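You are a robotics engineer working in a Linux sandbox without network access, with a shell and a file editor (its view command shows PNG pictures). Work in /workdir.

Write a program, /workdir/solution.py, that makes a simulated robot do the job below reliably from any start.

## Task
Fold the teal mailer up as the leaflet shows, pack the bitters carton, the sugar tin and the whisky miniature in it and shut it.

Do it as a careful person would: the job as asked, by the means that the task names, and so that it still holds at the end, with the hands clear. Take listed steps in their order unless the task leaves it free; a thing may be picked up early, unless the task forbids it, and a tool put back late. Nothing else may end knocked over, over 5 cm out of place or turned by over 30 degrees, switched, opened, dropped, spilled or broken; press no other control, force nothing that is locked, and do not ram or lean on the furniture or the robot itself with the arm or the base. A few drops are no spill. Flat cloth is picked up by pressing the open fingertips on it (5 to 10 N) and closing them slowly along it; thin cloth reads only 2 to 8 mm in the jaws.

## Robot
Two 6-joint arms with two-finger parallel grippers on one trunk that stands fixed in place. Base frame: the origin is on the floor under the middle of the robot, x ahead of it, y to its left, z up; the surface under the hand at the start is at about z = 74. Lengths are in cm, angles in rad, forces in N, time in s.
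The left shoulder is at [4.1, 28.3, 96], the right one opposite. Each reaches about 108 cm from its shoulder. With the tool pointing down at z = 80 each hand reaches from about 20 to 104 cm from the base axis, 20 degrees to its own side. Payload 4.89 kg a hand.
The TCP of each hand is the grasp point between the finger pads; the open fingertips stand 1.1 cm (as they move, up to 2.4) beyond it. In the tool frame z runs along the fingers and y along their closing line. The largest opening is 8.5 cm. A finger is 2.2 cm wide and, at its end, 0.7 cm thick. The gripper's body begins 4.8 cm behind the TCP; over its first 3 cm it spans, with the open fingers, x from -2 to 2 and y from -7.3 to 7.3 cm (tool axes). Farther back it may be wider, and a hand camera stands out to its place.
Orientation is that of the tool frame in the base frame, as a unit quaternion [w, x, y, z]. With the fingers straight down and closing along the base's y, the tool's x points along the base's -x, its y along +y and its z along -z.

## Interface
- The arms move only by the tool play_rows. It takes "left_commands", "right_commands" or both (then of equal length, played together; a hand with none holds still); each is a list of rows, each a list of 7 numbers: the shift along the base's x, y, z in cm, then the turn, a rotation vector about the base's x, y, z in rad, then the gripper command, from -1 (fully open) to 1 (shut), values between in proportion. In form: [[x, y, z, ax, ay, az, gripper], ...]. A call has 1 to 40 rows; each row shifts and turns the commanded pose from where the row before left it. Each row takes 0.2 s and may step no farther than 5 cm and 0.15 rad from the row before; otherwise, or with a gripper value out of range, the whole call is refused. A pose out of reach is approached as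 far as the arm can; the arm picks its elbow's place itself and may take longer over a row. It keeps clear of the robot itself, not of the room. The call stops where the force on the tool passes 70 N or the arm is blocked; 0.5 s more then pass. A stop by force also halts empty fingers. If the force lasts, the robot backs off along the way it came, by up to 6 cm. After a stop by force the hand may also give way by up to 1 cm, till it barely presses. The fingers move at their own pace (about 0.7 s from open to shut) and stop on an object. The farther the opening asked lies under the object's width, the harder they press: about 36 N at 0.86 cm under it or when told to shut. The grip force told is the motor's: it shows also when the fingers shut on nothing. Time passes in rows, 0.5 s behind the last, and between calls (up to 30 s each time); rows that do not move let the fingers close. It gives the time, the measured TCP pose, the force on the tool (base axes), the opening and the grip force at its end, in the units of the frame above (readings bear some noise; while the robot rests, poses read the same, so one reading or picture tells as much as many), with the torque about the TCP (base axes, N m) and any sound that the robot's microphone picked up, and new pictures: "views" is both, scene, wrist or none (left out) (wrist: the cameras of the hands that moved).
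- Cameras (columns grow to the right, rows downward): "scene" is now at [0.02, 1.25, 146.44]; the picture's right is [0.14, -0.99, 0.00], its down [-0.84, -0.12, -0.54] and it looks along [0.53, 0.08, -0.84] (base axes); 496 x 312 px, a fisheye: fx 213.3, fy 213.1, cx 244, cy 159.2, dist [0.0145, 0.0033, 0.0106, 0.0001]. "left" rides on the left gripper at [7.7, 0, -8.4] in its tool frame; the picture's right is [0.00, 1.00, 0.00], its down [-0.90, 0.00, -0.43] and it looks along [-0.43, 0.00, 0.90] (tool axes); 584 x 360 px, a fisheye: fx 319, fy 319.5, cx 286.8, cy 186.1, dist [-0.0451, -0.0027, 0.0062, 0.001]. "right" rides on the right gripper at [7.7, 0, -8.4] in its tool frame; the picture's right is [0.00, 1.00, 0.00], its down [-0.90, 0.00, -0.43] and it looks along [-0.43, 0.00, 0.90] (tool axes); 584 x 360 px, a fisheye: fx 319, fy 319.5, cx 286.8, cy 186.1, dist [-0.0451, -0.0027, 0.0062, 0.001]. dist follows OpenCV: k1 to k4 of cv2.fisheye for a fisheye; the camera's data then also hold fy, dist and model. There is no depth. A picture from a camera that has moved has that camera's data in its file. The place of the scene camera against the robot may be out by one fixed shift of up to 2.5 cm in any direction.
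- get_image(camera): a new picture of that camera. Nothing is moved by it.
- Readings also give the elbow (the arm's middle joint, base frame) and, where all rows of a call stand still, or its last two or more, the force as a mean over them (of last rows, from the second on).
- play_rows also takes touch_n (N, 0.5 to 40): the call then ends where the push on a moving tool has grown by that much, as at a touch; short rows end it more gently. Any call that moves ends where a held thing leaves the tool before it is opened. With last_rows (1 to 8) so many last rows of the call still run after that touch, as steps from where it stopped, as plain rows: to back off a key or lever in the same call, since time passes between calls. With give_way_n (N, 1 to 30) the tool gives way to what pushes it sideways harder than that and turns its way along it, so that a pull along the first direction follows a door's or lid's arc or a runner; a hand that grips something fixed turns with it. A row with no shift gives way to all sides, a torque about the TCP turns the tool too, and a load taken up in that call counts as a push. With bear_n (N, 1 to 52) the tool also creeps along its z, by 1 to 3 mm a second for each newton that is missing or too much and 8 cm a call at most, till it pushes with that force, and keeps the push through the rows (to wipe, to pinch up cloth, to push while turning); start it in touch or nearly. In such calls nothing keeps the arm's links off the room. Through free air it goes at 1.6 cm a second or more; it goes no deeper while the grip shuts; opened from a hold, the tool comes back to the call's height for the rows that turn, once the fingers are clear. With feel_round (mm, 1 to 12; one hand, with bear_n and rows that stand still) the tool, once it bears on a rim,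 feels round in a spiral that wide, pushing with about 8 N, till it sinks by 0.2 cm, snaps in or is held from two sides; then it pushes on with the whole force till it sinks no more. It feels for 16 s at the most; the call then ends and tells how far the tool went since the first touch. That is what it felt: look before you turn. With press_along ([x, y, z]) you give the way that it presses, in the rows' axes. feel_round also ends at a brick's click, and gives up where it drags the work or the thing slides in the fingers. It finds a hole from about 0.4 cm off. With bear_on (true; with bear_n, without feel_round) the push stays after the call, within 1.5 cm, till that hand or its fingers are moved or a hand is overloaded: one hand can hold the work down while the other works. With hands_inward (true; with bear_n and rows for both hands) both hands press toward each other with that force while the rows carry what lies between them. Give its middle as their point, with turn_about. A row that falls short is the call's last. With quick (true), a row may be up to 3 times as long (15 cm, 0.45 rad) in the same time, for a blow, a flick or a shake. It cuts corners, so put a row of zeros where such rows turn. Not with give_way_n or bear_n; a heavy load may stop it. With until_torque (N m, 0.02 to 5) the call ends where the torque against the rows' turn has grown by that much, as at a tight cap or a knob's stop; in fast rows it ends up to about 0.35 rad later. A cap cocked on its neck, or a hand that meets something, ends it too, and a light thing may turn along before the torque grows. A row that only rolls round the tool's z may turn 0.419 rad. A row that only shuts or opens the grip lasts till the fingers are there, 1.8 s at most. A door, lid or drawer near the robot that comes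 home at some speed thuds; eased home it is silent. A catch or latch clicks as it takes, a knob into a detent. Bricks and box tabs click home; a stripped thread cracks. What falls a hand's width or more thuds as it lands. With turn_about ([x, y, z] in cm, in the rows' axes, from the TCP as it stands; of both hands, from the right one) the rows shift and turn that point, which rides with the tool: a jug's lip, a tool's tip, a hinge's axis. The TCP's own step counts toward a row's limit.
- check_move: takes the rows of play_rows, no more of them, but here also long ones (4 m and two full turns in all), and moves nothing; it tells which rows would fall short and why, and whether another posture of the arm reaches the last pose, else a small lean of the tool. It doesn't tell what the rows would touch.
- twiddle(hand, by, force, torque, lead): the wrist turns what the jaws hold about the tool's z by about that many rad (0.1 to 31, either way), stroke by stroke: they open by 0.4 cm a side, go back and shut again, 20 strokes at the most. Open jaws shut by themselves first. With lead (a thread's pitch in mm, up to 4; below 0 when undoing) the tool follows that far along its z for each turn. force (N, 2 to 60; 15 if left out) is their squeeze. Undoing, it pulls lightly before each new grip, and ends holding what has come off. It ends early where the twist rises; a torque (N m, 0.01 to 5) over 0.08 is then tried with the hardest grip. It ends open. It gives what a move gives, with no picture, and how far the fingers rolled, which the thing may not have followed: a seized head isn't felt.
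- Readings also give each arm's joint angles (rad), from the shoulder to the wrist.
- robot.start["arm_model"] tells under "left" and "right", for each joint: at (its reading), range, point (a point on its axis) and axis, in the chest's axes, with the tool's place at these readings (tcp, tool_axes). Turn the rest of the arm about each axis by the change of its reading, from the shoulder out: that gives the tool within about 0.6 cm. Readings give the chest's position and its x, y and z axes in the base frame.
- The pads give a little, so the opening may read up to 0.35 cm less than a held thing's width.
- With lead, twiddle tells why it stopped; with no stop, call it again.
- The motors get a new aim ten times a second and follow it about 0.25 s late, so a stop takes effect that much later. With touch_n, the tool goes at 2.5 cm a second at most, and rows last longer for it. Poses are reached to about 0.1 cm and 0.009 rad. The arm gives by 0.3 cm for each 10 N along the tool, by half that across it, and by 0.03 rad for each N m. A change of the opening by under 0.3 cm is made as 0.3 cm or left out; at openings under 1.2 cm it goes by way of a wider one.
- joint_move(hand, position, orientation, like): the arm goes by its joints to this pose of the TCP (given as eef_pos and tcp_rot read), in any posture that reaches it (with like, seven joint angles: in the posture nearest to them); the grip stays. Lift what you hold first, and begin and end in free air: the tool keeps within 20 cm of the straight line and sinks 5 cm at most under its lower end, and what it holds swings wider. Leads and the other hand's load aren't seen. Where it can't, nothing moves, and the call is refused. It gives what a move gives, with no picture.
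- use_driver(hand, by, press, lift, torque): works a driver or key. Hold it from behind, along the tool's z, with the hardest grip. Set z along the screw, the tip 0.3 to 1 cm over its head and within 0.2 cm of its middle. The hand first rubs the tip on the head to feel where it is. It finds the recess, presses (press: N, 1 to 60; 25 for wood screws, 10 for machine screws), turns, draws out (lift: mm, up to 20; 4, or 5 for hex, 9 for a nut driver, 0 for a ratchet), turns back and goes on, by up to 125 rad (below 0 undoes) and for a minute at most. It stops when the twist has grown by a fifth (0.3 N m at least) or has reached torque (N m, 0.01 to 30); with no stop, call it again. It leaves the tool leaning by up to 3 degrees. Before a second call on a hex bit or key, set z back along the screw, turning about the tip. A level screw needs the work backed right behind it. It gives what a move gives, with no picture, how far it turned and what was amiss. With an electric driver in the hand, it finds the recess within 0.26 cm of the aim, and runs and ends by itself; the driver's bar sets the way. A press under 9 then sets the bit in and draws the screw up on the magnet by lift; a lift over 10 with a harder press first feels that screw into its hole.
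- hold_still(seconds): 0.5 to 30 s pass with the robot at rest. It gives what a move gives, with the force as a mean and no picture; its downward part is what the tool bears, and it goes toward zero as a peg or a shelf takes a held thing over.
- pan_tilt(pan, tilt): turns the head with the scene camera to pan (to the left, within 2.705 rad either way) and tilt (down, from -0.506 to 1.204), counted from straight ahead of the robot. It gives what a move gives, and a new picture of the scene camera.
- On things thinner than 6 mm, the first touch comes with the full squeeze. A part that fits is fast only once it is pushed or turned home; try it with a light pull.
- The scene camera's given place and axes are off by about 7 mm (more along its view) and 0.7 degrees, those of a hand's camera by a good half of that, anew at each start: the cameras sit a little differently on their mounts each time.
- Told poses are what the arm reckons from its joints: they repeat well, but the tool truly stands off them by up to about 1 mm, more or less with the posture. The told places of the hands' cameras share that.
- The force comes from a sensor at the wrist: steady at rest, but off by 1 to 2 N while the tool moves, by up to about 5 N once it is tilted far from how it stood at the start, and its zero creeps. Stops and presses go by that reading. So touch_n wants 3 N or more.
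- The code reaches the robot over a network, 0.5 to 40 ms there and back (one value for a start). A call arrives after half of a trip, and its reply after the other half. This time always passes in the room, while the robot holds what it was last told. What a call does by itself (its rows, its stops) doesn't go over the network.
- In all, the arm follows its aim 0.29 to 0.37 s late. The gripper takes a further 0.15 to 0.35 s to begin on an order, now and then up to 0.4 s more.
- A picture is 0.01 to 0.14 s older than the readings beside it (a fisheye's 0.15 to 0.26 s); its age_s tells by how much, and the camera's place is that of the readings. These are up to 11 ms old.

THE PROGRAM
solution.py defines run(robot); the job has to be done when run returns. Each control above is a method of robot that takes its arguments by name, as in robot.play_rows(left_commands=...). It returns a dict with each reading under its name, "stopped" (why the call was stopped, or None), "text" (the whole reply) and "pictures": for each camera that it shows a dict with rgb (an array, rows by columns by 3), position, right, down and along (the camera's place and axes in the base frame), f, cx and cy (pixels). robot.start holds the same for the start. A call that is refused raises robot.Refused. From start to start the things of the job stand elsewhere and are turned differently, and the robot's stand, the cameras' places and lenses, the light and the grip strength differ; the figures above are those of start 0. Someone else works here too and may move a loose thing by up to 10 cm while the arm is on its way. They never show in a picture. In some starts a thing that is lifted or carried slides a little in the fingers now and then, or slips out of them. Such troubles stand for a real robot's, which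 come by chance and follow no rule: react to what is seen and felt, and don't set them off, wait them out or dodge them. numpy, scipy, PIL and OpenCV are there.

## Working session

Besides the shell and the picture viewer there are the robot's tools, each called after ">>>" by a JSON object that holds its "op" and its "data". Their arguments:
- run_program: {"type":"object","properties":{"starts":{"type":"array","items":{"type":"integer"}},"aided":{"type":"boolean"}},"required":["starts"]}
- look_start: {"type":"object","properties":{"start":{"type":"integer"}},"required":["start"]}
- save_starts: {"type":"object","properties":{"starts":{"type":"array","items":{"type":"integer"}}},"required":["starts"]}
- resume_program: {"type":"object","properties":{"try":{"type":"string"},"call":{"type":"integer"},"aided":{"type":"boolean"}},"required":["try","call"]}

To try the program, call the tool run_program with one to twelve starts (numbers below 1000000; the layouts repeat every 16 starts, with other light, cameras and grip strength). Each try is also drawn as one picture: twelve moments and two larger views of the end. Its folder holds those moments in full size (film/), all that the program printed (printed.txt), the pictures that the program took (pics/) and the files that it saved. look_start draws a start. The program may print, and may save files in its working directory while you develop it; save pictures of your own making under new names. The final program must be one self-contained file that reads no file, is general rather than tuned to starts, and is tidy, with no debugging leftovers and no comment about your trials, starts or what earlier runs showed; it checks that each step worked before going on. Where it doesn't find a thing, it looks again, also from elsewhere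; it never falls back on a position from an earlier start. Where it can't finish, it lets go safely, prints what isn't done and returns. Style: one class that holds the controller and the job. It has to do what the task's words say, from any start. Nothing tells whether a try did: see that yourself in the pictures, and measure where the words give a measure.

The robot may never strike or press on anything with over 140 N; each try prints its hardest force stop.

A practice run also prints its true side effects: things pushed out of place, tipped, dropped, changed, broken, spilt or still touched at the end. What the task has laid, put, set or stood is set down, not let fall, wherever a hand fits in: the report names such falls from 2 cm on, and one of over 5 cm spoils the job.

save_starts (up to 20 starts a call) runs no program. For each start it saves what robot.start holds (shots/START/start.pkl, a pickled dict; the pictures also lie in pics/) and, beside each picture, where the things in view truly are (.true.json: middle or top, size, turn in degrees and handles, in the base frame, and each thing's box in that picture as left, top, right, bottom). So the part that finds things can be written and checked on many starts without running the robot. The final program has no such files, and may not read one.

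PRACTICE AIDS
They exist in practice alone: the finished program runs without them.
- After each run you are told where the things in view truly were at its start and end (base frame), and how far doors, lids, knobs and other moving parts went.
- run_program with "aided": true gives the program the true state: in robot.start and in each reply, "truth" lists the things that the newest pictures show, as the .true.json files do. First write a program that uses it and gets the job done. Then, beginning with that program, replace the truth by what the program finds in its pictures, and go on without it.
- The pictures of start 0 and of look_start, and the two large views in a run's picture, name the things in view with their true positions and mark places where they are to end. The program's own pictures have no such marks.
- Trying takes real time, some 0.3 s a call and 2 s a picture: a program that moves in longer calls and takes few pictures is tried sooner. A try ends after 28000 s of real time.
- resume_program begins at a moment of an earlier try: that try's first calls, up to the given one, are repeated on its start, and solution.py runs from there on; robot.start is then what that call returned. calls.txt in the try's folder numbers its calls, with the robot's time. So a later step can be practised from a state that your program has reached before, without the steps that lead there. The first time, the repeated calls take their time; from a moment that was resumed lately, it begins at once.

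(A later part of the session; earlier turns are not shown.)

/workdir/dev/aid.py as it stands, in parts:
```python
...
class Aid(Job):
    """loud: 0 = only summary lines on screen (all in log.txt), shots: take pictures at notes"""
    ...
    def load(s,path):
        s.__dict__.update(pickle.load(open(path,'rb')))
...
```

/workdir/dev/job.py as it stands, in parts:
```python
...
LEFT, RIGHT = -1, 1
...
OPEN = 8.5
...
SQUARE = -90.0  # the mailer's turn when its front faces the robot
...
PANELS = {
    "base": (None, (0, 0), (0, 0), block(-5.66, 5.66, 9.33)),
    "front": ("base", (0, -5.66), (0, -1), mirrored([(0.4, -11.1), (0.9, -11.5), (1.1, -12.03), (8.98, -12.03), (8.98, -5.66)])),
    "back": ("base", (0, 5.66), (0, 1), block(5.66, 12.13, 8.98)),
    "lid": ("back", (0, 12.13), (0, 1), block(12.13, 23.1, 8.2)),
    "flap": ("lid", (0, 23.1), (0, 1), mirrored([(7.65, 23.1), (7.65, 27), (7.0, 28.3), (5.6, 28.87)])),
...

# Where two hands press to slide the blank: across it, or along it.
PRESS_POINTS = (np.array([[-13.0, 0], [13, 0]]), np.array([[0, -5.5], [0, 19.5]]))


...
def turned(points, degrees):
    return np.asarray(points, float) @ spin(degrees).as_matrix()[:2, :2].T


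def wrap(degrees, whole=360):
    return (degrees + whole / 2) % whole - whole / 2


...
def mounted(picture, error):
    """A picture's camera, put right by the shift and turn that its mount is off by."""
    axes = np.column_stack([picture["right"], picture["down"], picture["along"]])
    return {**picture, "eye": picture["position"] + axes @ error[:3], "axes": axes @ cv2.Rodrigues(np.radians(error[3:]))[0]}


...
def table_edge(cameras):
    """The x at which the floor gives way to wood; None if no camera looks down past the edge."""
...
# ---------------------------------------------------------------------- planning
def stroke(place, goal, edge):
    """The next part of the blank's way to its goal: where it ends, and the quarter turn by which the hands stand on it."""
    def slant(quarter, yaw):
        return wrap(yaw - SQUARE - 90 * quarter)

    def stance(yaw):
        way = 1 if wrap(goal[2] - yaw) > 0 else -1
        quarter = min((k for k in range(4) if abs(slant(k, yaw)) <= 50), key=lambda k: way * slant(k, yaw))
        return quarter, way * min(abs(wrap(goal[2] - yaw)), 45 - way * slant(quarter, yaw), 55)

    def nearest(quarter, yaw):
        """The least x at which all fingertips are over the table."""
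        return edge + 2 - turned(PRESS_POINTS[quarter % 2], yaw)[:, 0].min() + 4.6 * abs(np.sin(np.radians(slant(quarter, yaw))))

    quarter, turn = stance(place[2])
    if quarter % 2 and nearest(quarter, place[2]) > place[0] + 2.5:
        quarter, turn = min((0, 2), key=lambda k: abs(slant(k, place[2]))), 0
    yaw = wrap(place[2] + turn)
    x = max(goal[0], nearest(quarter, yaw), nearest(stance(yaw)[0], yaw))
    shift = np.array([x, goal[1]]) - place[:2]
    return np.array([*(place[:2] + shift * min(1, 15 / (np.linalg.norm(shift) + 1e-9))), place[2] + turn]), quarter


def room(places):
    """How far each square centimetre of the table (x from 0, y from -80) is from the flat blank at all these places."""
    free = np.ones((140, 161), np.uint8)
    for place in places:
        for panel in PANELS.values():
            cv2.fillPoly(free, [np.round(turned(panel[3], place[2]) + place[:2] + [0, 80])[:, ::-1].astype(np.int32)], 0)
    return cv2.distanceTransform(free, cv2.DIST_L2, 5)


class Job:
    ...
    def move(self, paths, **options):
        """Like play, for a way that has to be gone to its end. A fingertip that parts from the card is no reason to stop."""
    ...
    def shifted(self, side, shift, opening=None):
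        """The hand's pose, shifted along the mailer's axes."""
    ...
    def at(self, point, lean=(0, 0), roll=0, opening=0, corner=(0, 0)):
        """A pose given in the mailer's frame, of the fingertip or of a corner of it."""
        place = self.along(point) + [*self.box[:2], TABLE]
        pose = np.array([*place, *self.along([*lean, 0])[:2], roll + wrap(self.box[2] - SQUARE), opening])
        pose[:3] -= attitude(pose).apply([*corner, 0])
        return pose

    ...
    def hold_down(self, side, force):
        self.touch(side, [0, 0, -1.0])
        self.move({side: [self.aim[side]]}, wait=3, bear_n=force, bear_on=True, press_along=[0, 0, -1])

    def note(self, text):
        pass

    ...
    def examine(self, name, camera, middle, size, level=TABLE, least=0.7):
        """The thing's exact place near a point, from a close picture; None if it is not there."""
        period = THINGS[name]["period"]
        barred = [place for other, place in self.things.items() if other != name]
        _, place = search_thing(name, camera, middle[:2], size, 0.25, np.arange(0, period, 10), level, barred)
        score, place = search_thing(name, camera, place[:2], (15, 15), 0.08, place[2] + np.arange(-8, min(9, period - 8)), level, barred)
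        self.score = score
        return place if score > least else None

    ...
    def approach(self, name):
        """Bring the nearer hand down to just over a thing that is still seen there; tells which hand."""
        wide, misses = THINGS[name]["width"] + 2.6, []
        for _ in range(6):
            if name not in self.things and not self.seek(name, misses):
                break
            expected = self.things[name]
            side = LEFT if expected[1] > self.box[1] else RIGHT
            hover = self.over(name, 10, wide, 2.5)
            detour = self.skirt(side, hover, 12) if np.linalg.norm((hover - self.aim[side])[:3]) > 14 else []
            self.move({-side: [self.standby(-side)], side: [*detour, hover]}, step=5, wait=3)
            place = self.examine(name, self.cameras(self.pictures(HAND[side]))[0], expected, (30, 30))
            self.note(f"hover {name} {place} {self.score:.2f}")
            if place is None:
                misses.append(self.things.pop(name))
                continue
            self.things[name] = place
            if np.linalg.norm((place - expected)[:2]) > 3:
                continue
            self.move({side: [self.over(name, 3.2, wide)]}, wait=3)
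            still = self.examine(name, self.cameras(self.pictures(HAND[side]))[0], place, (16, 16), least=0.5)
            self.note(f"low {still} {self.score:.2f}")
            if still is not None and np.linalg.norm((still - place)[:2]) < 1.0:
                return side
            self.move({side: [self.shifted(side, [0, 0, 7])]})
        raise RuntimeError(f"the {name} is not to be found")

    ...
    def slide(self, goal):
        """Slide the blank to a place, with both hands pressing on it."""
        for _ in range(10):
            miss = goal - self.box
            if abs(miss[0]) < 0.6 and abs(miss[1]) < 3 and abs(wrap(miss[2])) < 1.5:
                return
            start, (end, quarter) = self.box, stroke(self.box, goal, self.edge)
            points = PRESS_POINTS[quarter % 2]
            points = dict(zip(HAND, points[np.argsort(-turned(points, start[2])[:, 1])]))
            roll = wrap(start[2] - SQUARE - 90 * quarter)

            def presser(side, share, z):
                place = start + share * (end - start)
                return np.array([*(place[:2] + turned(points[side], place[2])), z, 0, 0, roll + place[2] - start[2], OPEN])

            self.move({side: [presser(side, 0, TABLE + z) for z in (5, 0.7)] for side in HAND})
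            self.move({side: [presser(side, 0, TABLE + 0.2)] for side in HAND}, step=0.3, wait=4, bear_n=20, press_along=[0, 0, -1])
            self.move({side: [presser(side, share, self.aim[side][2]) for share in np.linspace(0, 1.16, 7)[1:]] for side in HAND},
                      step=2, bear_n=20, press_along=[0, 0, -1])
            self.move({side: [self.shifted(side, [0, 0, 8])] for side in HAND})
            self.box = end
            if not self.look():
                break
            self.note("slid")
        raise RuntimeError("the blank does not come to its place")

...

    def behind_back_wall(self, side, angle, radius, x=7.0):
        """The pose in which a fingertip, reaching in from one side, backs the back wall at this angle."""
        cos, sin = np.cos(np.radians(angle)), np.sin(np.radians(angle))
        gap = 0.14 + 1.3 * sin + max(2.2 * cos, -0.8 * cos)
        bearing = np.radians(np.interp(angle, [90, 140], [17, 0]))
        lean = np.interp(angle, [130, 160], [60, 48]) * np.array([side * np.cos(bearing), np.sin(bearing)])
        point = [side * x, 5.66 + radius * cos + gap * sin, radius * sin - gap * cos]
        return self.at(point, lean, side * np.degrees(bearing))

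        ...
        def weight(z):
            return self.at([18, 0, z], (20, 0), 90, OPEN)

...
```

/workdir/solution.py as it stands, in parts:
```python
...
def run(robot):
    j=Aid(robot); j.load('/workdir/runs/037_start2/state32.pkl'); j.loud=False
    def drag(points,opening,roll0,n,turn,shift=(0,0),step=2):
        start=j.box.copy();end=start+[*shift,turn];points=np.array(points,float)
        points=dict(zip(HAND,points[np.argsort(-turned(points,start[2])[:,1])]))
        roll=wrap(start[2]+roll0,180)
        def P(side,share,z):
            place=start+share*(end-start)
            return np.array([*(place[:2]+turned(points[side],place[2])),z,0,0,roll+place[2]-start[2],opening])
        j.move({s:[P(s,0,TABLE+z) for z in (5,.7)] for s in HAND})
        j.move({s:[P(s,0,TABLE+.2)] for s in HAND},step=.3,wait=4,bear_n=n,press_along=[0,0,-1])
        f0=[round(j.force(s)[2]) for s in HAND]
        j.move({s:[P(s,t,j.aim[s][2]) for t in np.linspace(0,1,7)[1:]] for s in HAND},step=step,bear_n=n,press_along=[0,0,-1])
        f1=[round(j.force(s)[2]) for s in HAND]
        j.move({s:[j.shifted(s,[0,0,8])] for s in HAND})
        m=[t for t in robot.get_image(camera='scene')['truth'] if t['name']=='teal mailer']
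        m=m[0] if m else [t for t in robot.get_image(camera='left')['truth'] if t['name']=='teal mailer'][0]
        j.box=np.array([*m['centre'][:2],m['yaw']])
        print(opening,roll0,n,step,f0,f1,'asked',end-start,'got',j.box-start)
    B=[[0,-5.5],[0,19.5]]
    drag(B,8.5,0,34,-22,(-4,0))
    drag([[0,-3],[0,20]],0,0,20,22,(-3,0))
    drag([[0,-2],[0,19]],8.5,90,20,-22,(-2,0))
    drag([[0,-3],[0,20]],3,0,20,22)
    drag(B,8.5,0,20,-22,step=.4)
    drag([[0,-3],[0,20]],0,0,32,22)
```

```bash
cd /workdir; sed -n 860,1140p dev/job.py
```

```text
        """Press the back wall down so far that it springs back upright."""
        def weight(z):
            return self.at([18, 0, z], (20, 0), 90, OPEN)

        self.move({RIGHT: [self.shifted(RIGHT, [0, -1, 3]), self.at([12, -6, 8], (15, -25), 30, OPEN), weight(6), weight(1.3)],
                   LEFT: [self.behind_back_wall(LEFT, 58, 5.5, x) for x in (20, 18, 7)]})
        self.hold_down(RIGHT, 30)
        path = [self.behind_back_wall(LEFT, angle, np.interp(angle, [100, 140], [5.5, 4.6])) for angle in np.linspace(63, 173, 12)]
        self.move({LEFT: path[:9]}, step=1.2)
        self.note("143")
        self.play({LEFT: path[9:]}, step=0.4, touch_n=14)
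        self.note("over")
        self.call("hold_still", seconds=8)
        self.note("crept")
        self.move({LEFT: path[:1:-1]}, step=1.2)
        self.move({LEFT: [self.behind_back_wall(LEFT, 75, 6, 20)], RIGHT: [self.shifted(RIGHT, [2, 0, 8])]})
        self.note("back")

    def raise_front_wall(self):
        """Catch the overhanging front wall from below and fold it well past upright."""
        lean = 28

        def pusher(angle, off=0.0):
            a, t = np.radians([angle, lean])
            out = np.array([0, -np.cos(a), np.sin(a)])
            inward = np.array([0, np.sin(t), -np.cos(t)]) if angle < 90 - lean else -out
            point = np.array([-5, -5.66 - off, 0]) + 6.42 * out + 1.5 * inward
            return self.at(point, (0, -lean), 0, 0, (-1.1, 0))

        def presser(z):
            return self.at([3.5, 2.0, z], (0, -8), 0, OPEN)

        self.move({RIGHT: [self.at([13, -1, 10], (0, -8), 0, OPEN), presser(5), presser(1.2)],
                   LEFT: [self.at([-16, -12, 12], (-10, -10)), self.at([-8, -15, 6], (0, -lean)), pusher(-3, 2)]})
        self.hold_down(RIGHT, 25)
        path = [pusher(angle) for angle in np.linspace(-3, 147, 20)]
        self.move({LEFT: path}, step=0.7, wait=2)
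        self.note("over")
        self.call("hold_still", seconds=8)
        self.move({LEFT: path[:7:-1]}, step=2)
        self.move({LEFT: [self.shifted(LEFT, [-3, -2, 6]), self.standby(LEFT)], RIGHT: [presser(10), self.at([10, -2, 16], opening=OPEN)]})
        self.note("back")

    def pinch(self, side, z=3.2, opening=0.0, tilt=0.0):
        """The pose in which a hand holds the front wall, with the mailer rocked up on that hand's edge."""
        x, z = Rot.from_euler("y", tilt, degrees=True).apply([3 - 9.33, 0, z])[[0, 2]]
        return self.at([side * (9.33 + x), -5.66, z], (side * (12 + tilt), 0), 90 * side, opening)

    def take_front_wall(self, side):
        """Hold the mailer by its front wall, and bring it to where it stands firmly on the table."""
        self.move({side: [self.pinch(side, 12, 4.5), self.pinch(side, 8, 4.5)], -side: [self.standby(-side)]})
        self.move({side: [self.pinch(side, opening=opening) for opening in (4.5, 3.5, 2.5, 1.7, 1.2, 0)]}, step=2, wait=5)
        self.note("pinched")
        if not 0.1 < self.opening(side) < 0.7:
            raise RuntimeError("the front wall is not in the fingers")
        self.folds["front"] = 90
        goal = self.station(max(7.5, 55 - self.edge))
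        if np.any(np.abs(goal - self.box) > [1.5, 4, 4]):
            self.box = goal
            self.move({side: [self.pinch(side)]}, step=1.5, turn=3)
        self.move({side: [self.pinch(side, 2.9)]})

    def leave_front_wall(self, side):
        self.move({side: [self.pinch(side)]})
        self.grip(side, 3)
        self.move({side: [self.pinch(side, 14, 3)]})

    def swing_in(self, side, hinge, facing, leans, radius, start, peak):
        """Poses that lead a fingertip round an upright hinge, so that it folds the flap on it far inward."""
        path = []
        for angle in np.linspace(start, peak, 14):
            a = np.radians(angle)
            out = np.array([side * np.cos(a), facing * np.sin(a), 0])
            behind = np.array([side * np.sin(a), -facing * np.cos(a), 0])
            gap = 0.14 + 0.9 * abs(behind[0]) + 1.1 * abs(behind[1])
            lean = [np.interp(angle, [0, 45, 95, 150], leans[axis]) for axis in (0, 1)]
            path.append(self.at(hinge + radius * out + gap * behind, (side * lean[0], lean[1])))
        return path

    def fold_ears(self, side):
        """Fold both ears of one side so far in that they spring back square."""
        self.take_front_wall(-side)
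        for facing, y, forward in ((-1, 6.2, [0, -15, -15, -15]), (1, -5.66, [-5, -5, 0, 0])):
            hinge = np.array([side * 8.98, y, 3.0])
            path = self.swing_in(side, hinge, facing, ([52, 48, 30, 20], forward), 4.1, -24, 152)
            start = path[0].copy()
            start[:3] += self.along([side * 5, 0, 2])
            self.move({side: [self.at([side * 20, 0, 7], (side * 45, 0)), start, path[0]]})
            self.move({side: path}, step=1.2)
            self.note("ear over")
            self.call("hold_still", seconds=6)
            self.move({side: path[:5:-1]}, step=2)
        self.move({side: [self.shifted(side, [side * 7, 0, 3])]})
        self.leave_front_wall(-side)
        self.folds.update({("front ear", side): 87, ("back ear", side): 85})
        return self.look("back")

    def fold_side_wall(self, side):
        self.take_front_wall(-side)
        if self.folds["outer", side] < 75:
            if self.folds["back"] < 87:
                self.seat_back_wall(side)
            self.raise_side_flap(side)
            self.roll_side_wall(side)
        else:
            self.move({side: [self.at([side * 9, 0, z], opening=4) for z in (12, 8)]})
        locked = self.lock_side_wall(side)
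        self.move({side: [self.standby(side)]})
        self.leave_front_wall(-side)
        self.folds.update({(name, side): 90 for name in ("outer", "top", "inner", "front ear", "back ear")}, back=89)
        return self.look(("outer", side)) and self.folds["outer", side] > 80 and locked

    def seat_back_wall(self, side):
        """Push the back wall upright from behind: its ears must lie low for the side wall to go over them."""
        path = [self.behind_back_wall(side, angle, 6.5, x) for angle, x in ((65, 20), (65, 7), (80, 7), (97, 7))]
        self.move({side: path[:2]})
        self.move({side: path[2:]}, step=0.8, wait=3)
        self.note("seat")
        self.move({side: path[1::-1]})
        self.note("seated")

    def under_side_flap(self, side, angle, opening=0.0):
        """The pose in which the back of a finger bears the side flap's end at this angle."""
        a = np.radians(angle)
        lean = np.clip(80 - angle, 0, 55)
        end = np.array([9.33 + 13.3 * np.cos(a) + 0.14 * np.sin(a), 0.14 + 13.3 * np.sin(a) - 0.14 * np.cos(a)])
        x, z = end + spin(-lean).apply([1.4, -2.0, 0])[:2]
        return self.at([side * x, 0, z], (side * lean, 0), 0, opening, (0, side * opening / 2))

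    def raise_side_flap(self, side):
        """Rock the mailer with the holding hand to get a finger under the side flap, then lift that upright."""
        under = self.under_side_flap(side, 22)
        outside = under.copy()
        outside[:3] += self.along([side * 6, 0, 1])
        self.move({side: [self.at([side * 28, 0, 12], (side * 45, 0)), outside], -side: [self.pinch(-side, tilt=tilt) for tilt in (6, 13)]})
        self.note("rocked")
        self.move({side: [under]}, step=2)
        self.move({-side: [self.pinch(-side, tilt=6), self.pinch(-side), self.pinch(-side, 2.5)]}, step=0.5, turn=3)
        self.note("borne")
        self.move({side: [self.under_side_flap(side, angle) for angle in np.linspace(30, 88, 7)]}, step=2)
        self.note("raised")

    def roll_side_wall(self, side):
        """Roll the side flap over the ears, between the open fingers."""
        def over(angle):
            a = np.radians(angle)
            hinge = np.array([9.33 - 0.67 * np.sin(a / 2), 6.64 + 0.67 * np.cos(a / 2)])
            radius, lead = (5.3, np.interp(angle, [0, 35], [1.35, 0.8])) if angle < 90 else (4.5, 0)
            x, z = hinge + spin(angle).apply([0.14, radius, 0])[:2] + [lead, 0]
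            opening = max(np.interp(angle, [95, 115], [6, 0]), 9.55 - x)
            return self.at([side * x, 0, z], (0, 0), 0, opening, (0, side * opening / 2))

        self.move({side: [self.under_side_flap(side, 88, opening) for opening in (1.5, 3, 4.5, 6)]}, wait=2)
        self.move({side: [over(angle) for angle in (*range(10, 90, 10), 89)]}, step=0.7)
        self.play({side: [over(angle) for angle in range(100, 160, 10)]}, step=0.4, wait=2, touch_n=15)
        self.note("over")

    def lock_side_wall(self, side):
        """Squeeze the wall, push its foot over the slots and press the tabs in; tells whether they clicked."""
        def straddle(x, y, z):
            return self.at([side * x, y, z], (-side * 6, 0), 0, 3, (0, side * 1.5))

        def top(z):
            return self.at([side * 9, 0, z])

        self.clicks = 0
        for y in (-2.8, 1.0, -1.0):
            self.move({side: [self.at([side * x, 0, 2.9], opening=opening) for x, opening in ((8.3, 2.5), (8.7, 1.7), (9.0, 1.3))]}, step=0.15)
            for _ in range(3):
                if self.grip(side, 0) <= 1.0:
                    break
            self.note("squeezed")
            self.grip(side, 3)
            self.move({side: [straddle(7.7, y, 3), straddle(7.7, y, 1.4)]}, step=1)
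            self.move({side: [straddle(9.3, y, 1.4)]}, step=0.2, wait=4)
            self.note("foot")
            self.move({side: [straddle(7.7, y, 1.4), straddle(7.7, 0, 3)]}, step=2)
            if self.clicks >= 2:
                break
        self.move({side: [straddle(7.7, 0, 8.5), top(8.5)]}, step=2)
        self.grip(side, 0)
        self.move({side: [top(z) for z in (7.1, 6.7, 6.3, 5.9, 5.5)]}, step=1, wait=4)
        self.note("pressed")
        self.move({side: [top(10)]})
        return self.clicks > 0

    # ------------------------------------------------------------------- the lid
    def fold_wing(self, side):
        self.take_front_wall(-side)
        path = self.swing_in(side, np.array([side * 8.2, 5.9, 11.3]), -1, ([52, 48, 30, 20], [0, -15, -20, -25]), 3.8, -16, 160)
        start = path[0].copy()
        start[:3] += self.along([side * 6, 0, 1])
        self.move({side: [self.at([side * 22, 2, 15], (side * 45, 0)), start, path[0]]})
        self.move({side: path}, step=1.2)
        self.note("wing over")
        self.call("hold_still", seconds=6)
        self.move({side: path[:5:-1]}, step=2)
        self.move({side: [self.shifted(side, [side * 7, -2, 3]), self.standby(side)]})
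        self.leave_front_wall(-side)
        self.folds["wing", side] = 87
        return self.look(("wing", side)) and self.folds["wing", side] > 70

    def close(self):
        self.hold_wall(LEFT)
        self.crease_tuck_flap()
        self.shut_lid()
        self.move({LEFT: [self.shifted(LEFT, [-2, 0, 6])]})
        self.folds.update(lid=90, flap=90)
        return self.look("lid", "flap") and self.folds["lid"] > 84 and self.folds["flap"] > 78

    def hold_wall(self, side):
        def presser(z):
            return self.at([side * 9.75, 0, z], (side * 25, 0), 90 * side, OPEN)

        self.move({side: [presser(14), presser(7.5)]})
        self.hold_down(side, 25)

    def crease_tuck_flap(self):
        def pinch(angle, opening, depth=1.3):
            a = np.radians(angle)
            hinge = np.interp(angle, [0, 30], [6.0, 6.8])
            return self.at([0, hinge - depth * np.sin(a), 17.55 + depth * np.cos(a)], (0, -angle), 90, opening)

        self.move({RIGHT: [self.at([12, 0, 28], (0, 0), 45, 5), pinch(0, 5, 9), pinch(0, 5)]})
        self.move({RIGHT: [pinch(0, 3), pinch(0, 1.5)]}, step=0.1)
        self.grip(RIGHT, 0)
        self.note("flap pinched")
        self.move({RIGHT: [pinch(angle, 0) for angle in range(10, 80, 10)]}, turn=5, wait=10)
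        self.note("flap over")
        self.move({RIGHT: [pinch(angle, 0) for angle in (55, 40)]})
        self.grip(RIGHT, 3)
        self.move({RIGHT: [pinch(40, 3, 8)]})
        self.note("flap free")

    def shut_lid(self):
        """Take lid and tuck flap between the fingertips, swing them down, and let the flap go inside the front wall."""
        def on_lid(lid, along, out=0.14):
            return np.array([5.8, 6.61]) + spin(lid).apply([out, along, 0])[:2]

        def on_flap(lid, flap, along):
            return on_lid(lid, 10.97, 0) + spin(lid + flap).apply([0.14, along, 0])[:2]

        def over(flap):
            along, lead = (5.3, 0.8) if flap < 90 else (4.5, 0)
            y, z = on_flap(-1, flap, along) + [lead, 0]
            opening = max(np.interp(flap, [95, 115], [6, 0]), 6.25 - y)
            return self.at([0, y, z], (0, 0), 90, opening, (0, opening / 2))

        def swing(lid):
            flap, along, lean = (np.interp(lid, [0, 70], ends) for ends in ([125, 116], [4.5, 2.8], [0, 32]))
            front = on_flap(lid, flap, along)
            opening = (on_lid(lid, 0) - front) @ spin(lid).apply([1, 0, 0])[:2] / np.cos(np.radians(lid - lean))
            return self.at([0, *front], (0, -lean), 90, opening, (0, opening / 2))

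        def press(lid, opening):
            return self.at([0, *on_lid(lid, 7.7)], (0, 0), 90, opening, (0, -opening / 2))

        self.move({RIGHT: [self.at([0, 3, 27], (0, -10), 90, 6), self.at([0, 7.5, 25], (0, 0), 90, 6), over(25)]})
        self.move({RIGHT: [over(flap) for flap in (35, 45, 55, 65, 75, 82, 89)]}, step=0.7)
        self.note("flap 89")
        self.move({RIGHT: [over(flap) for flap in (100, 110, 118, 125)]}, step=0.4, wait=3)
        self.note("flap 125")
        for angles in ((10, 20, 30), (40, 50), (56, 62), (66, 70)):
            self.move({RIGHT: [swing(lid) for lid in angles]}, step=0.7, wait=2)
            self.note(f"lid {angles[-1]}")
        self.move({RIGHT: [press(71, opening) for opening in (4, 5, 6, 7)]}, turn=5, wait=2)
        self.note("let go")
        self.move({RIGHT: [press(lid, 7) for lid in (78, 85, 92)]}, step=0.3, wait=2)
        self.note("shut")
        self.call("hold_still", seconds=8)
        self.move({RIGHT: [self.shifted(RIGHT, [0, 0, 8])]}, step=1)
        self.note("free")


def run(robot):
    Job(robot).work()
```

```bash
cd /workdir; python3 - <<'E'
s=open('solution.py').read()
s=s.replace("    drag(B,8.5,0,34,-22,(-4,0))\n","    drag([[0,-3],[0,20]],0,0,20,-22,(-4,0))\n").replace("    drag([[0,-3],[0,20]],0,0,32,22)\n","")
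open('solution.py','w').write(s)
E
tail -8 solution.py
```

```text
        j.box=np.array([*m['centre'][:2],m['yaw']])
        print(opening,roll0,n,step,f0,f1,'asked',end-start,'got',j.box-start)
    B=[[0,-5.5],[0,19.5]]
    drag([[0,-3],[0,20]],0,0,20,-22,(-4,0))
    drag([[0,-3],[0,20]],0,0,20,22,(-3,0))
    drag([[0,-2],[0,19]],8.5,90,20,-22,(-2,0))
    drag([[0,-3],[0,20]],3,0,20,22)
    drag(B,8.5,0,20,-22,step=.4)
```

>>> {"op": "resume_program", "data": {"try": "037_start2", "call": 32, "aided": true}}

```text
start 2: the program ran to its end; ended at 82 s after 28 calls; force stops 0; side effects: none; picture: runs/039_start2/film.png
truly, at the start (base frame, cm): teal mailer middle [77.2, -2.3, 74.1], turned -23.0 degrees; bitters carton middle [67.3, -33.2, 74.9], turned 158.0 degrees; teal mailer inside top [77.4, -1.9, 74.3], turned -23.0 degrees; sugar tin middle [66.2, -21.1, 74.9], turned 107.0 degrees; whisky miniature middle [73.9, 34.9, 75.0], turned 73.0 degrees; teal mailer left back ear middle [70.0, 10.2, 74.1], turned to 0.0 degrees (shut 90.0, open 0.0); teal mailer left lid wing middle [74.3, 18.1, 74.1], turned to 0.0 degrees (shut 90.0, open 0.0); teal mailer left inner wall middle [59.0, 5.3, 74.1], turned to -0.0 degrees (shut 90.0, open 0.0); teal mailer left wall top middle [62.3, 4.0, 74.1], turned to -0.0 degrees (shut 90.0, open 0.0); teal mailer left outer wall middle [65.6, 2.6, 74.1], turned to -0.0 degrees (shut 90.0, open 0.0); teal mailer left front ear middle [63.2, -5.9, 74.1], turned to -0.0 degrees (shut 90.0, open 0.0); teal mailer lid middle [84.0, 14.0, 74.1], turned to -0.0 degrees (shut 90.0, open 0.0); teal mailer back wall middle [80.7, 5.9, 74.1], turned to -0.0 degrees (shut 90.0, open 0.0); teal mailer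 front wall middle [73.8, -10.5, 74.1], turned to 0.0 degrees (shut 90.0, open 0.0); teal mailer tuck flap middle [87.3, 21.7, 74.1], turned to -0.0 degrees (shut 90.0, open 0.0); teal mailer right lid wing middle [93.8, 9.9, 74.1], turned to 0.0 degrees (shut 90.0, open 0.0)
truly, at the end (base frame, cm): teal mailer middle [72.0, -3.2, 74.2], turned -38.0 degrees; bitters carton middle [67.3, -33.2, 74.9], turned 158.0 degrees; teal mailer inside top [72.3, -2.9, 74.3], turned -38.0 degrees; sugar tin middle [80.9, -36.0, 74.9], turned 107.0 degrees; whisky miniature middle [73.9, 34.9, 75.0], turned 73.0 degrees; teal mailer lid middle [82.9, 10.6, 74.1], turned to 0.0 degrees (shut 90.0, open 0.0); teal mailer front wall middle [66.5, -10.2, 74.2], turned to 0.0 degrees (shut 90.0, open 0.0); teal mailer tuck flap middle [88.1, 17.2, 74.2], turned to 0.1 degrees (shut 90.0, open 0.0); teal mailer right lid wing middle [91.3, 4.1, 74.2], turned to 1.0 degrees (shut 90.0, open 0.0); teal mailer back wall middle [77.5, 3.8, 74.2], turned to -0.0 degrees (shut 90.0, open 0.0); teal mailer left front ear middle [57.6, -3.0, 74.2], turned to 1.2 degrees (shut 90.0, open 0.0); teal mailer right front ear middle [75.6, -17.2, 74.2], turned to 0.9 degrees (shut 90.0, open 0.0); teal mailer left outer wall middle [62.1, 4.6, 74.2], turned to 0.1 degrees (shut 90.0, open 0.0); teal mailer left lid wing middle [74.6, 17.2, 74.2], turned to 1.3 degrees (shut 90.0, open 0.0); teal mailer right back ear middle [86.5, -3.5, 74.2], turned to 0.5 degrees (shut 90.0, open 0.0); teal mailer right outer wall middle [81.9, -11.0, 74.2], turned to 0.2 degrees (shut 90.0, open 0.0)
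truly, parts that move: teal mailer left back ear turns from 90 (shut) to 0 (open) degrees: 0 at the start, 0 to 0.7 on the way, 0.7 at the end; teal mailer left lid wing turns from 90 (shut) to 0 (open) degrees: 0 at the start, 0 to 1.3 on the way, 1.3 at the end; teal mailer left inner wall turns from 90 (shut) to 0 (open) degrees: -0 at the start, -0 to -0 on the way, -0 at the end; teal mailer left wall top turns from 90 (shut) to 0 (open) degrees: -0 at the start, -0 to -0 on the way, -0 at the end; teal mailer left outer wall turns from 90 (shut) to 0 (open) degrees: -0 at the start, -0 to 0.4 on the way, 0.1 at the end; teal mailer left front ear turns from 90 (shut) to 0 (open) degrees: -0 at the start, -0 to 1.2 on the way, 1.2 at the end; teal mailer lid turns from 90 (shut) to 0 (open) degrees: -0 at the start, -0 to -0 on the way, 0 at the end; teal mailer back wall turns from 90 (shut) to 0 (open) degrees: -0 at the start, -0 to -0 on the way, -0 at the end
0 0 20 2 [20, 20] [19, 20] asked [ -4.   0. -22.] got [ -2.12  -0.59 -12.1 ]
0 0 20 2 [19, 21] [20, 20] asked [-3.  0. 22.] got [-2.2  0.1 10. ]
[12] ! stopped in row 2 (left hand): the held thing left the tool; the commanded pose is now the measured one
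8.5 90 20 2 [21, 20] [20, 19] asked [ -2.   0. -22.] got [ -1.   -0.4 -13. ]
[17] ! stopped in row 2 (right hand): the held thing left the tool; the commanded pose is now the measured one
3 0 20 2 [19, 21] [18, 18] asked [ 0.  0. 22.] got [-0.3  0.1 13. ]
[22] ! stopped in row 2 (right hand): the held thing left the tool; the commanded pose is now the measured one
8.5 0 20 0.4 [20, 21] [19, 18] asked [  0.   0. -22.] got [  0.4   0.  -13. ]
```

```bash
cd /workdir
python3 - <<'E'
s=open('dev/job.py').read()
s=s.replace('''# Where two hands press to slide the blank: across it, or along it.
PRESS_POINTS = (np.array([[-13.0, 0], [13, 0]]), np.array([[0, -5.5], [0, 19.5]]))
''','''# Where two hands press to slide the blank (across it, along it), and by what share of its way they slip on it there.
PRESS_POINTS = (np.array([[-13.0, 0], [13, 0]]), np.array([[0, -4.5], [0, 19]]))
SLIP = (0.2, 0.9)
''')
old=s[s.index('def stroke('):s.index('def room(')]
new='''def stroke(place, goal, edge):
    """The next part of the blank's way to its goal: where it ends, and the quarter turn by which the hands stand on it."""
    def slant(quarter, yaw):
        return wrap(yaw - SQUARE - 90 * quarter)

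    def stance(yaw):
        way = 1 if wrap(goal[2] - yaw) > 0 else -1
        quarter = min((k for k in range(4) if abs(slant(k, yaw)) <= 52), key=lambda k: way * slant(k, yaw))
        return quarter, way * min(abs(wrap(goal[2] - yaw)), 46 - way * slant(quarter, yaw), (55, 32)[quarter % 2])

    def nearest(quarter, yaw):
        """The least x at which all fingertips are over the table."""
        reach = 4.6 * abs(np.sin(np.radians(slant(quarter, yaw)))) - turned(PRESS_POINTS[quarter % 2], yaw)[:, 0].min()
        return edge + reach + (2, 4)[quarter % 2]

    quarter, turn = stance(place[2])
    if quarter % 2 and nearest(quarter, place[2]) > place[0] + 2.5:
        quarter, turn = min((0, 2), key=lambda k: abs(slant(k, place[2]))), 0
    yaw = wrap(place[2] + turn)
    x = max(goal[0], nearest(quarter, yaw), nearest(stance(yaw)[0], yaw))
    shift = np.array([x, goal[1]]) - place[:2]
    shift *= min(1, (15, 4)[quarter % 2] / (np.linalg.norm(shift) + 1e-9))
    return place + [*shift, turn], quarter


'''
s=s.replace(old,new)
s=s.replace('''            roll = wrap(start[2] - SQUARE - 90 * quarter)

            def presser(side, share, z):
                place = start + share * (end - start)
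''','''            roll = wrap(start[2] - SQUARE - 90 * quarter)

            def presser(side, share, z):
                place = start + (share + SLIP[quarter % 2] * (share - 0.5)) * (end - start)
''')
s=s.replace("np.linspace(0, 1.16, 7)[1:]","np.linspace(0, 1, 7)[1:]")
s=s.replace('''        for _ in range(10):
            miss = goal - self.box''','''        for _ in range(14):
            miss = goal - self.box''')
s=s.replace('''        for _ in range(6):
            end, _ = stroke''','''        for _ in range(9):
            end, _ = stroke''')
s=s.replace("place[2] + np.arange(-8, min(9, period - 8))","place[2] + np.arange(-8, 9) if period > 1 else [0]")
s=s.replace('''        self.move({RIGHT: [self.shifted(RIGHT, [0, -1, 3]), self.at([12, -6, 8], (15, -25), 30, OPEN), weight(6), weight(1.3)],
                   LEFT: [self.behind_back_wall(LEFT, 58, 5.5, x) for x in (20, 18, 7)]})
        self.hold_down(RIGHT, 30)
''','''        self.move({RIGHT: [self.shifted(RIGHT, [0, -1, 3]), self.at([12, -6, 8], (15, -25), 30, OPEN), weight(6), weight(1.3)],
                   LEFT: [self.behind_back_wall(LEFT, 58, 5.5, 20, 3.5)]})
        self.hold_down(RIGHT, 30)
        self.move({LEFT: [self.behind_back_wall(LEFT, 58, 5.5, 7, 3.5), self.behind_back_wall(LEFT, 58, 5.5)]}, step=2.5)
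        self.note("behind")
''')
s=s.replace("def behind_back_wall(self, side, angle, radius, x=7.0):","def behind_back_wall(self, side, angle, radius, x=7.0, off=0.0):")
s=s.replace("point = [side * x, 5.66 + radius * cos + gap * sin, radius * sin - gap * cos]","point = [side * x, 5.66 + off + radius * cos + gap * sin, radius * sin - gap * cos]")
s=s.replace('''        path = [self.behind_back_wall(side, angle, 6.5, x) for angle, x in ((65, 20), (65, 7), (80, 7), (97, 7))]
        self.move({side: path[:2]})
        self.move({side: path[2:]}, step=0.8, wait=3)
''','''        path = [self.behind_back_wall(side, angle, 6.5, x, off) for angle, x, off in ((65, 20, 2), (65, 7, 2), (80, 7, 0), (97, 7, 0))]
        self.move({side: path[:2]})
        self.move({side: path[2:]}, step=0.8, wait=3)
''')
open('dev/job.py','w').write(s)
E
cat > tmp/plan.py <<'E'
import sys,json,glob; sys.path.insert(0,'/workdir/dev')
from job import *
np.set_printoptions(precision=0,suppress=True)
for k in range(16):
    T={}
    for f in glob.glob(f'/workdir/shots/{k}/pics/*.true.json'):
        d=json.load(open(f)); d=d if isinstance(d,list) else d.get('things',d)
        for t in d: T[t['name']]=t
    if k==0: print([ (n,list(t)) for n,t in T.items() if 'leaf' in n])
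    m=T['teal mailer']; print(k,m.get('centre',m.get('middle')),[ (n,t.get('centre'),t.get('size'),t.get('yaw')) for n,t in T.items() if 'leaf' in n])
E
python3 tmp/plan.py; ls shots/0 shots/0/pics
```

```text
[]
0 [60.6, 5.2, 74.1] []
1 [74.2, -13.7, 74.1] []
2 [77.2, -2.3, 74.1] []
3 [71.9, 10.0, 74.1] []
4 [68.3, -12.7, 74.1] []
5 [58.0, 0.2, 74.1] []
6 [71.4, 1.5, 74.1] []
7 [68.2, -1.1, 74.1] []
8 [66.1, 3.9, 74.1] [('leaflet', [97.6, -14.1, 87.3], [42.0, 19.3, 26.5], -107.0)]
9 [63.2, -0.3, 74.1] []
10 [70.5, -12.2, 74.1] []
11 [57.1, 5.6, 74.1] []
12 [62.6, 1.9, 74.1] []
13 [57.0, -16.6, 74.1] []
14 [61.2, -1.7, 74.1] []
15 [68.1, 1.7, 74.1] []
shots/0:
pics
start.pkl

shots/0/pics:
000_left.json
000_left.png
000_left.true.json
000_right.json
000_right.png
000_right.true.json
000_scene.json
000_scene.png
000_scene.true.json
```

```bash
cd /workdir; cat > tmp/plan.py <<'E'
import sys,json,glob,pickle; sys.path.insert(0,'/workdir/dev')
from job import *
np.set_printoptions(precision=0,suppress=True)
for k in range(16):
    T={}
    for f in glob.glob(f'/workdir/shots/{k}/pics/*.true.json'):
        d=json.load(open(f)); d=d if isinstance(d,list) else d.get('things',d)
        for t in d: T[t['name']]=t
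    st=pickle.load(open(f'/workdir/shots/{k}/start.pkl','rb'))
    cams=[mounted({**p,'name':n},np.zeros(6)) for n,p in st['pictures'].items()]
    e=table_edge(cams)
    e={0:48,3:48,1:58,2:58,4:53,8:43,14:43}.get(k,e)
    m=T['teal mailer']; place=np.array([*m['centre'][:2],m['yaw']])
    if e is None: print(k,'no edge',place); continue
    e=round((e-43)/5)*5+43
    goal=np.array([e+8,0,-90.]); out=[];far=0
    for i in range(14):
        miss=goal-place
        if abs(miss[0])<.6 and abs(miss[1])<3 and abs(wrap(miss[2]))<1.5: break
        end,q=stroke(place,goal,e); out.append(f'{q}>{end}')
        for p in np.linspace(place,end,5): far=max(far,max((turned(pn[3],p[2])+p[:2])[:,0].max() for pn in PANELS.values()))
        place=place+(end-place)*(.9 if q%2 else .95)
    print(k,e,np.array([*m['centre'][:2],m['yaw']]),f'far {far-e:.0f}',*out)
E
python3 tmp/plan.py
```

```text
0 48 [ 61.   5. -81.] far 42 0>[ 56.   0. -90.]
1 58 [ 74. -14. -63.] far 45 0>[ 66.  -1. -90.] 0>[ 66.   0. -90.]
2 58 [ 77.  -2. -23.] far 42 1>[ 74.  -1. -46.] 0>[ 66.   0. -90.] 0>[ 66.   0. -90.]
3 48 [ 72.  10. -29.] far 46 1>[ 69.   7. -46.] 0>[ 56.   0. -90.] 0>[ 56.   0. -90.]
4 53 [ 68. -13. 120.] far 40 2>[ 73.   0. 136.] 3>[ 69.  -0. 167.] 3>[ 66.  -0. 196.] 3>[ 67.   0. 225.] 0>[ 61.   0. 270.] 0>[ 61.   0. 270.]
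5 no edge [  58.    0. -103.]
6 48 [  71.    2. -114.] far 52 0>[ 56.   0. -90.] 0>[ 56.   0. -90.]
7 53 [  68.   -1. -104.] far 45 0>[ 61.   0. -90.]
8 43 [  66.    4. -154.] far 46 3>[  62.    2. -134.] 0>[ 51.   0. -90.] 0>[ 51.   0. -90.]
9 43 [  63.   -0. -110.] far 49 0>[ 51.   0. -90.] 0>[ 51.   0. -90.]
10 no edge [  70.  -12. -118.]
11 48 [  57.    6. -101.] far 39 0>[ 56.   0. -90.]
12 43 [63.  2. -9.] far 43 1>[ 59.   0. -41.] 1>[ 57.   0. -46.] 0>[ 51.   0. -90.] 0>[ 51.   0. -90.]
13 43 [ 57. -17. -64.] far 43 0>[ 52.  -2. -90.] 0>[ 51.   0. -90.]
14 43 [  61.   -2. -115.] far 47 0>[ 51.   0. -90.]
15 48 [ 68.   2. -74.] far 49 0>[ 56.   0. -90.] 0>[ 56.   0. -90.]
```

```bash
cd /workdir; cat > solution.py <<'E'
import sys; sys.path.insert(0,'/workdir/dev')
from aid import *
def run(robot):
    j=Aid(robot); j.load('/workdir/runs/037_start2/state32.pkl'); j.loud=False
    j.run(2,8)
E
```

```text
(no output)
```

>>> {"op": "resume_program", "data": {"try": "037_start2", "call": 32, "aided": true}}

```text
start 2: the program ran to its end; ended at 481 s after 197 calls; force stops 2, the hardest at 74 N; side effects: none; picture: runs/040_start2/film.png
truly, at the start (base frame, cm): teal mailer middle [77.2, -2.3, 74.1], turned -23.0 degrees; bitters carton middle [67.3, -33.2, 74.9], turned 158.0 degrees; teal mailer inside top [77.4, -1.9, 74.3], turned -23.0 degrees; sugar tin middle [66.2, -21.1, 74.9], turned 107.0 degrees; whisky miniature middle [73.9, 34.9, 75.0], turned 73.0 degrees; teal mailer left back ear middle [70.0, 10.2, 74.1], turned to 0.0 degrees (shut 90.0, open 0.0); teal mailer left lid wing middle [74.3, 18.1, 74.1], turned to 0.0 degrees (shut 90.0, open 0.0); teal mailer left inner wall middle [59.0, 5.3, 74.1],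 turned to -0.0 degrees (shut 90.0, open 0.0); teal mailer left wall top middle [62.3, 4.0, 74.1], turned to -0.0 degrees (shut 90.0, open 0.0); teal mailer left outer wall middle [65.6, 2.6, 74.1], turned to -0.0 degrees (shut 90.0, open 0.0); teal mailer left front ear middle [63.2, -5.9, 74.1], turned to -0.0 degrees (shut 90.0, open 0.0); teal mailer lid middle [84.0, 14.0, 74.1], turned to -0.0 degrees (shut 90.0, open 0.0); teal mailer back wall middle [80.7, 5.9, 74.1], turned to -0.0 degrees (shut 90.0, open 0.0); teal mailer front wall middle [73.8, -10.5, 74.1], turned to 0.0 degrees (shut 90.0, open 0.0); teal mailer tuck flap middle [87.3, 21.7, 74.1], turned to -0.0 degrees (shut 90.0, open 0.0); teal mailer right lid wing middle [93.8, 9.9, 74.1], turned to 0.0 degrees (shut 90.0, open 0.0)
truly, at the end (base frame, cm): teal mailer middle [66.6, 0.0, 74.1], turned -90.0 degrees; bitters carton middle [67.3, -33.2, 74.9], turned 158.0 degrees; teal mailer inside top [67.0, 0.0, 74.3], turned -90.0 degrees; sugar tin middle [80.9, -36.0, 74.9], turned 107.0 degrees; whisky miniature middle [73.9, 34.9, 75.0], turned 73.0 degrees; teal mailer left lid wing middle [74.3, 10.6, 86.0], turned to 1.1 degrees (shut 90.0, open 0.0); teal mailer right lid wing middle [74.5, -10.6, 86.0], turned to 0.1 degrees (shut 90.0, open 0.0); teal mailer right inner wall middle [66.7, -10.4, 81.1], turned to 72.3 degrees (shut 90.0, open 0.0); teal mailer right wall top middle [66.7, -13.4, 79.6], turned to 35.0 degrees (shut 90.0, open 0.0); teal mailer tuck flap middle [75.9, 0.1, 94.2], turned to 0.4 degrees (shut 90.0, open 0.0); teal mailer right front ear middle [63.2, -9.1, 77.5], turned to 87.7 degrees (shut 90.0, open 0.0); teal mailer left front ear middle [63.1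, 9.1, 77.5], turned to 86.4 degrees (shut 90.0, open 0.0); teal mailer right outer wall middle [66.7, -11.4, 76.7], turned to 51.8 degrees (shut 90.0, open 0.0); teal mailer left back ear middle [70.3, 9.5, 77.7], turned to 79.2 degrees (shut 90.0, open 0.0); teal mailer right back ear middle [70.4, -9.4, 77.7], turned to 79.7 degrees (shut 90.0, open 0.0); teal mailer lid middle [74.4, 0.0, 85.9], turned to 0.3 degrees (shut 90.0, open 0.0)
truly, parts that move: teal mailer left back ear turns from 90 (shut) to 0 (open) degrees: 0 at the start, -7.3 to 139.9 on the way, 79.2 at the end; teal mailer left lid wing turns from 90 (shut) to 0 (open) degrees: 0 at the start, 0 to 1.4 on the way, 1.1 at the end; teal mailer left inner wall turns from 90 (shut) to 0 (open) degrees: -0 at the start, -0 to 0.4 on the way, 0.1 at the end; teal mailer left wall top turns from 90 (shut) to 0 (open) degrees: -0 at the start, -0.4 to 1 on the way, 0.8 at the end; teal mailer left outer wall turns from 90 (shut) to 0 (open) degrees: -0 at the start, -0 to 12.5 on the way, 0.7 at the end; teal mailer left front ear turns from 90 (shut) to 0 (open) degrees: -0 at the start, -19.7 to 148.7 on the way, 86.4 at the end; teal mailer lid turns from 90 (shut) to 0 (open) degrees: -0 at the start, -0.1 to 8.4 on the way, 0.3 at the end; teal mailer back wall turns from 90 (shut) to 0 (open) degrees: -0 at the start, -0.5 to 139.4 on the way, 79.3 at the end
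[4] ! stopped in row 2 (left hand): the held thing left the tool; the commanded pose is now the measured one
[13] ! stopped in row 2 (left hand): the held thing left the tool; the commanded pose is now the measured one
[22] ! stopped in row 2 (right hand): the held thing left the tool; the commanded pose is now the measured one
[54] ! stopped in row 2 (left hand): the held thing left the tool; the commanded pose is now the measured one
[129] ! stopped in row 12 (right hand): the held thing left the tool; the commanded pose is now the measured one
[153] == fold_side_wall(1,) False t=377 real 267
[167] ! stopped in row 23 (right hand): the force on the tool passed its limit at 74 N (the readings are from after the stop); the commanded pose is now the measured on
Letting go: stopped in row 23 (right hand): the force on the tool passed its limit at 74 N (the readings are from after the stop); the commanded pose is now the measured one
[175] == fold_side_wall(1,) False t=429 real 131
[189] ! stopped in row 23 (right hand): the force on the tool passed its limit at 71 N (the readings are from after the stop); the commanded pose is now the measured on
Letting go: stopped in row 23 (right hand): the force on the tool passed its limit at 71 N (the readings are from after the stop); the commanded pose is now the measured one
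[197] == fold_side_wall(1,) False t=481 real 120
Not done: fold the right wall and lock it; fold the left wall and lock it.
```

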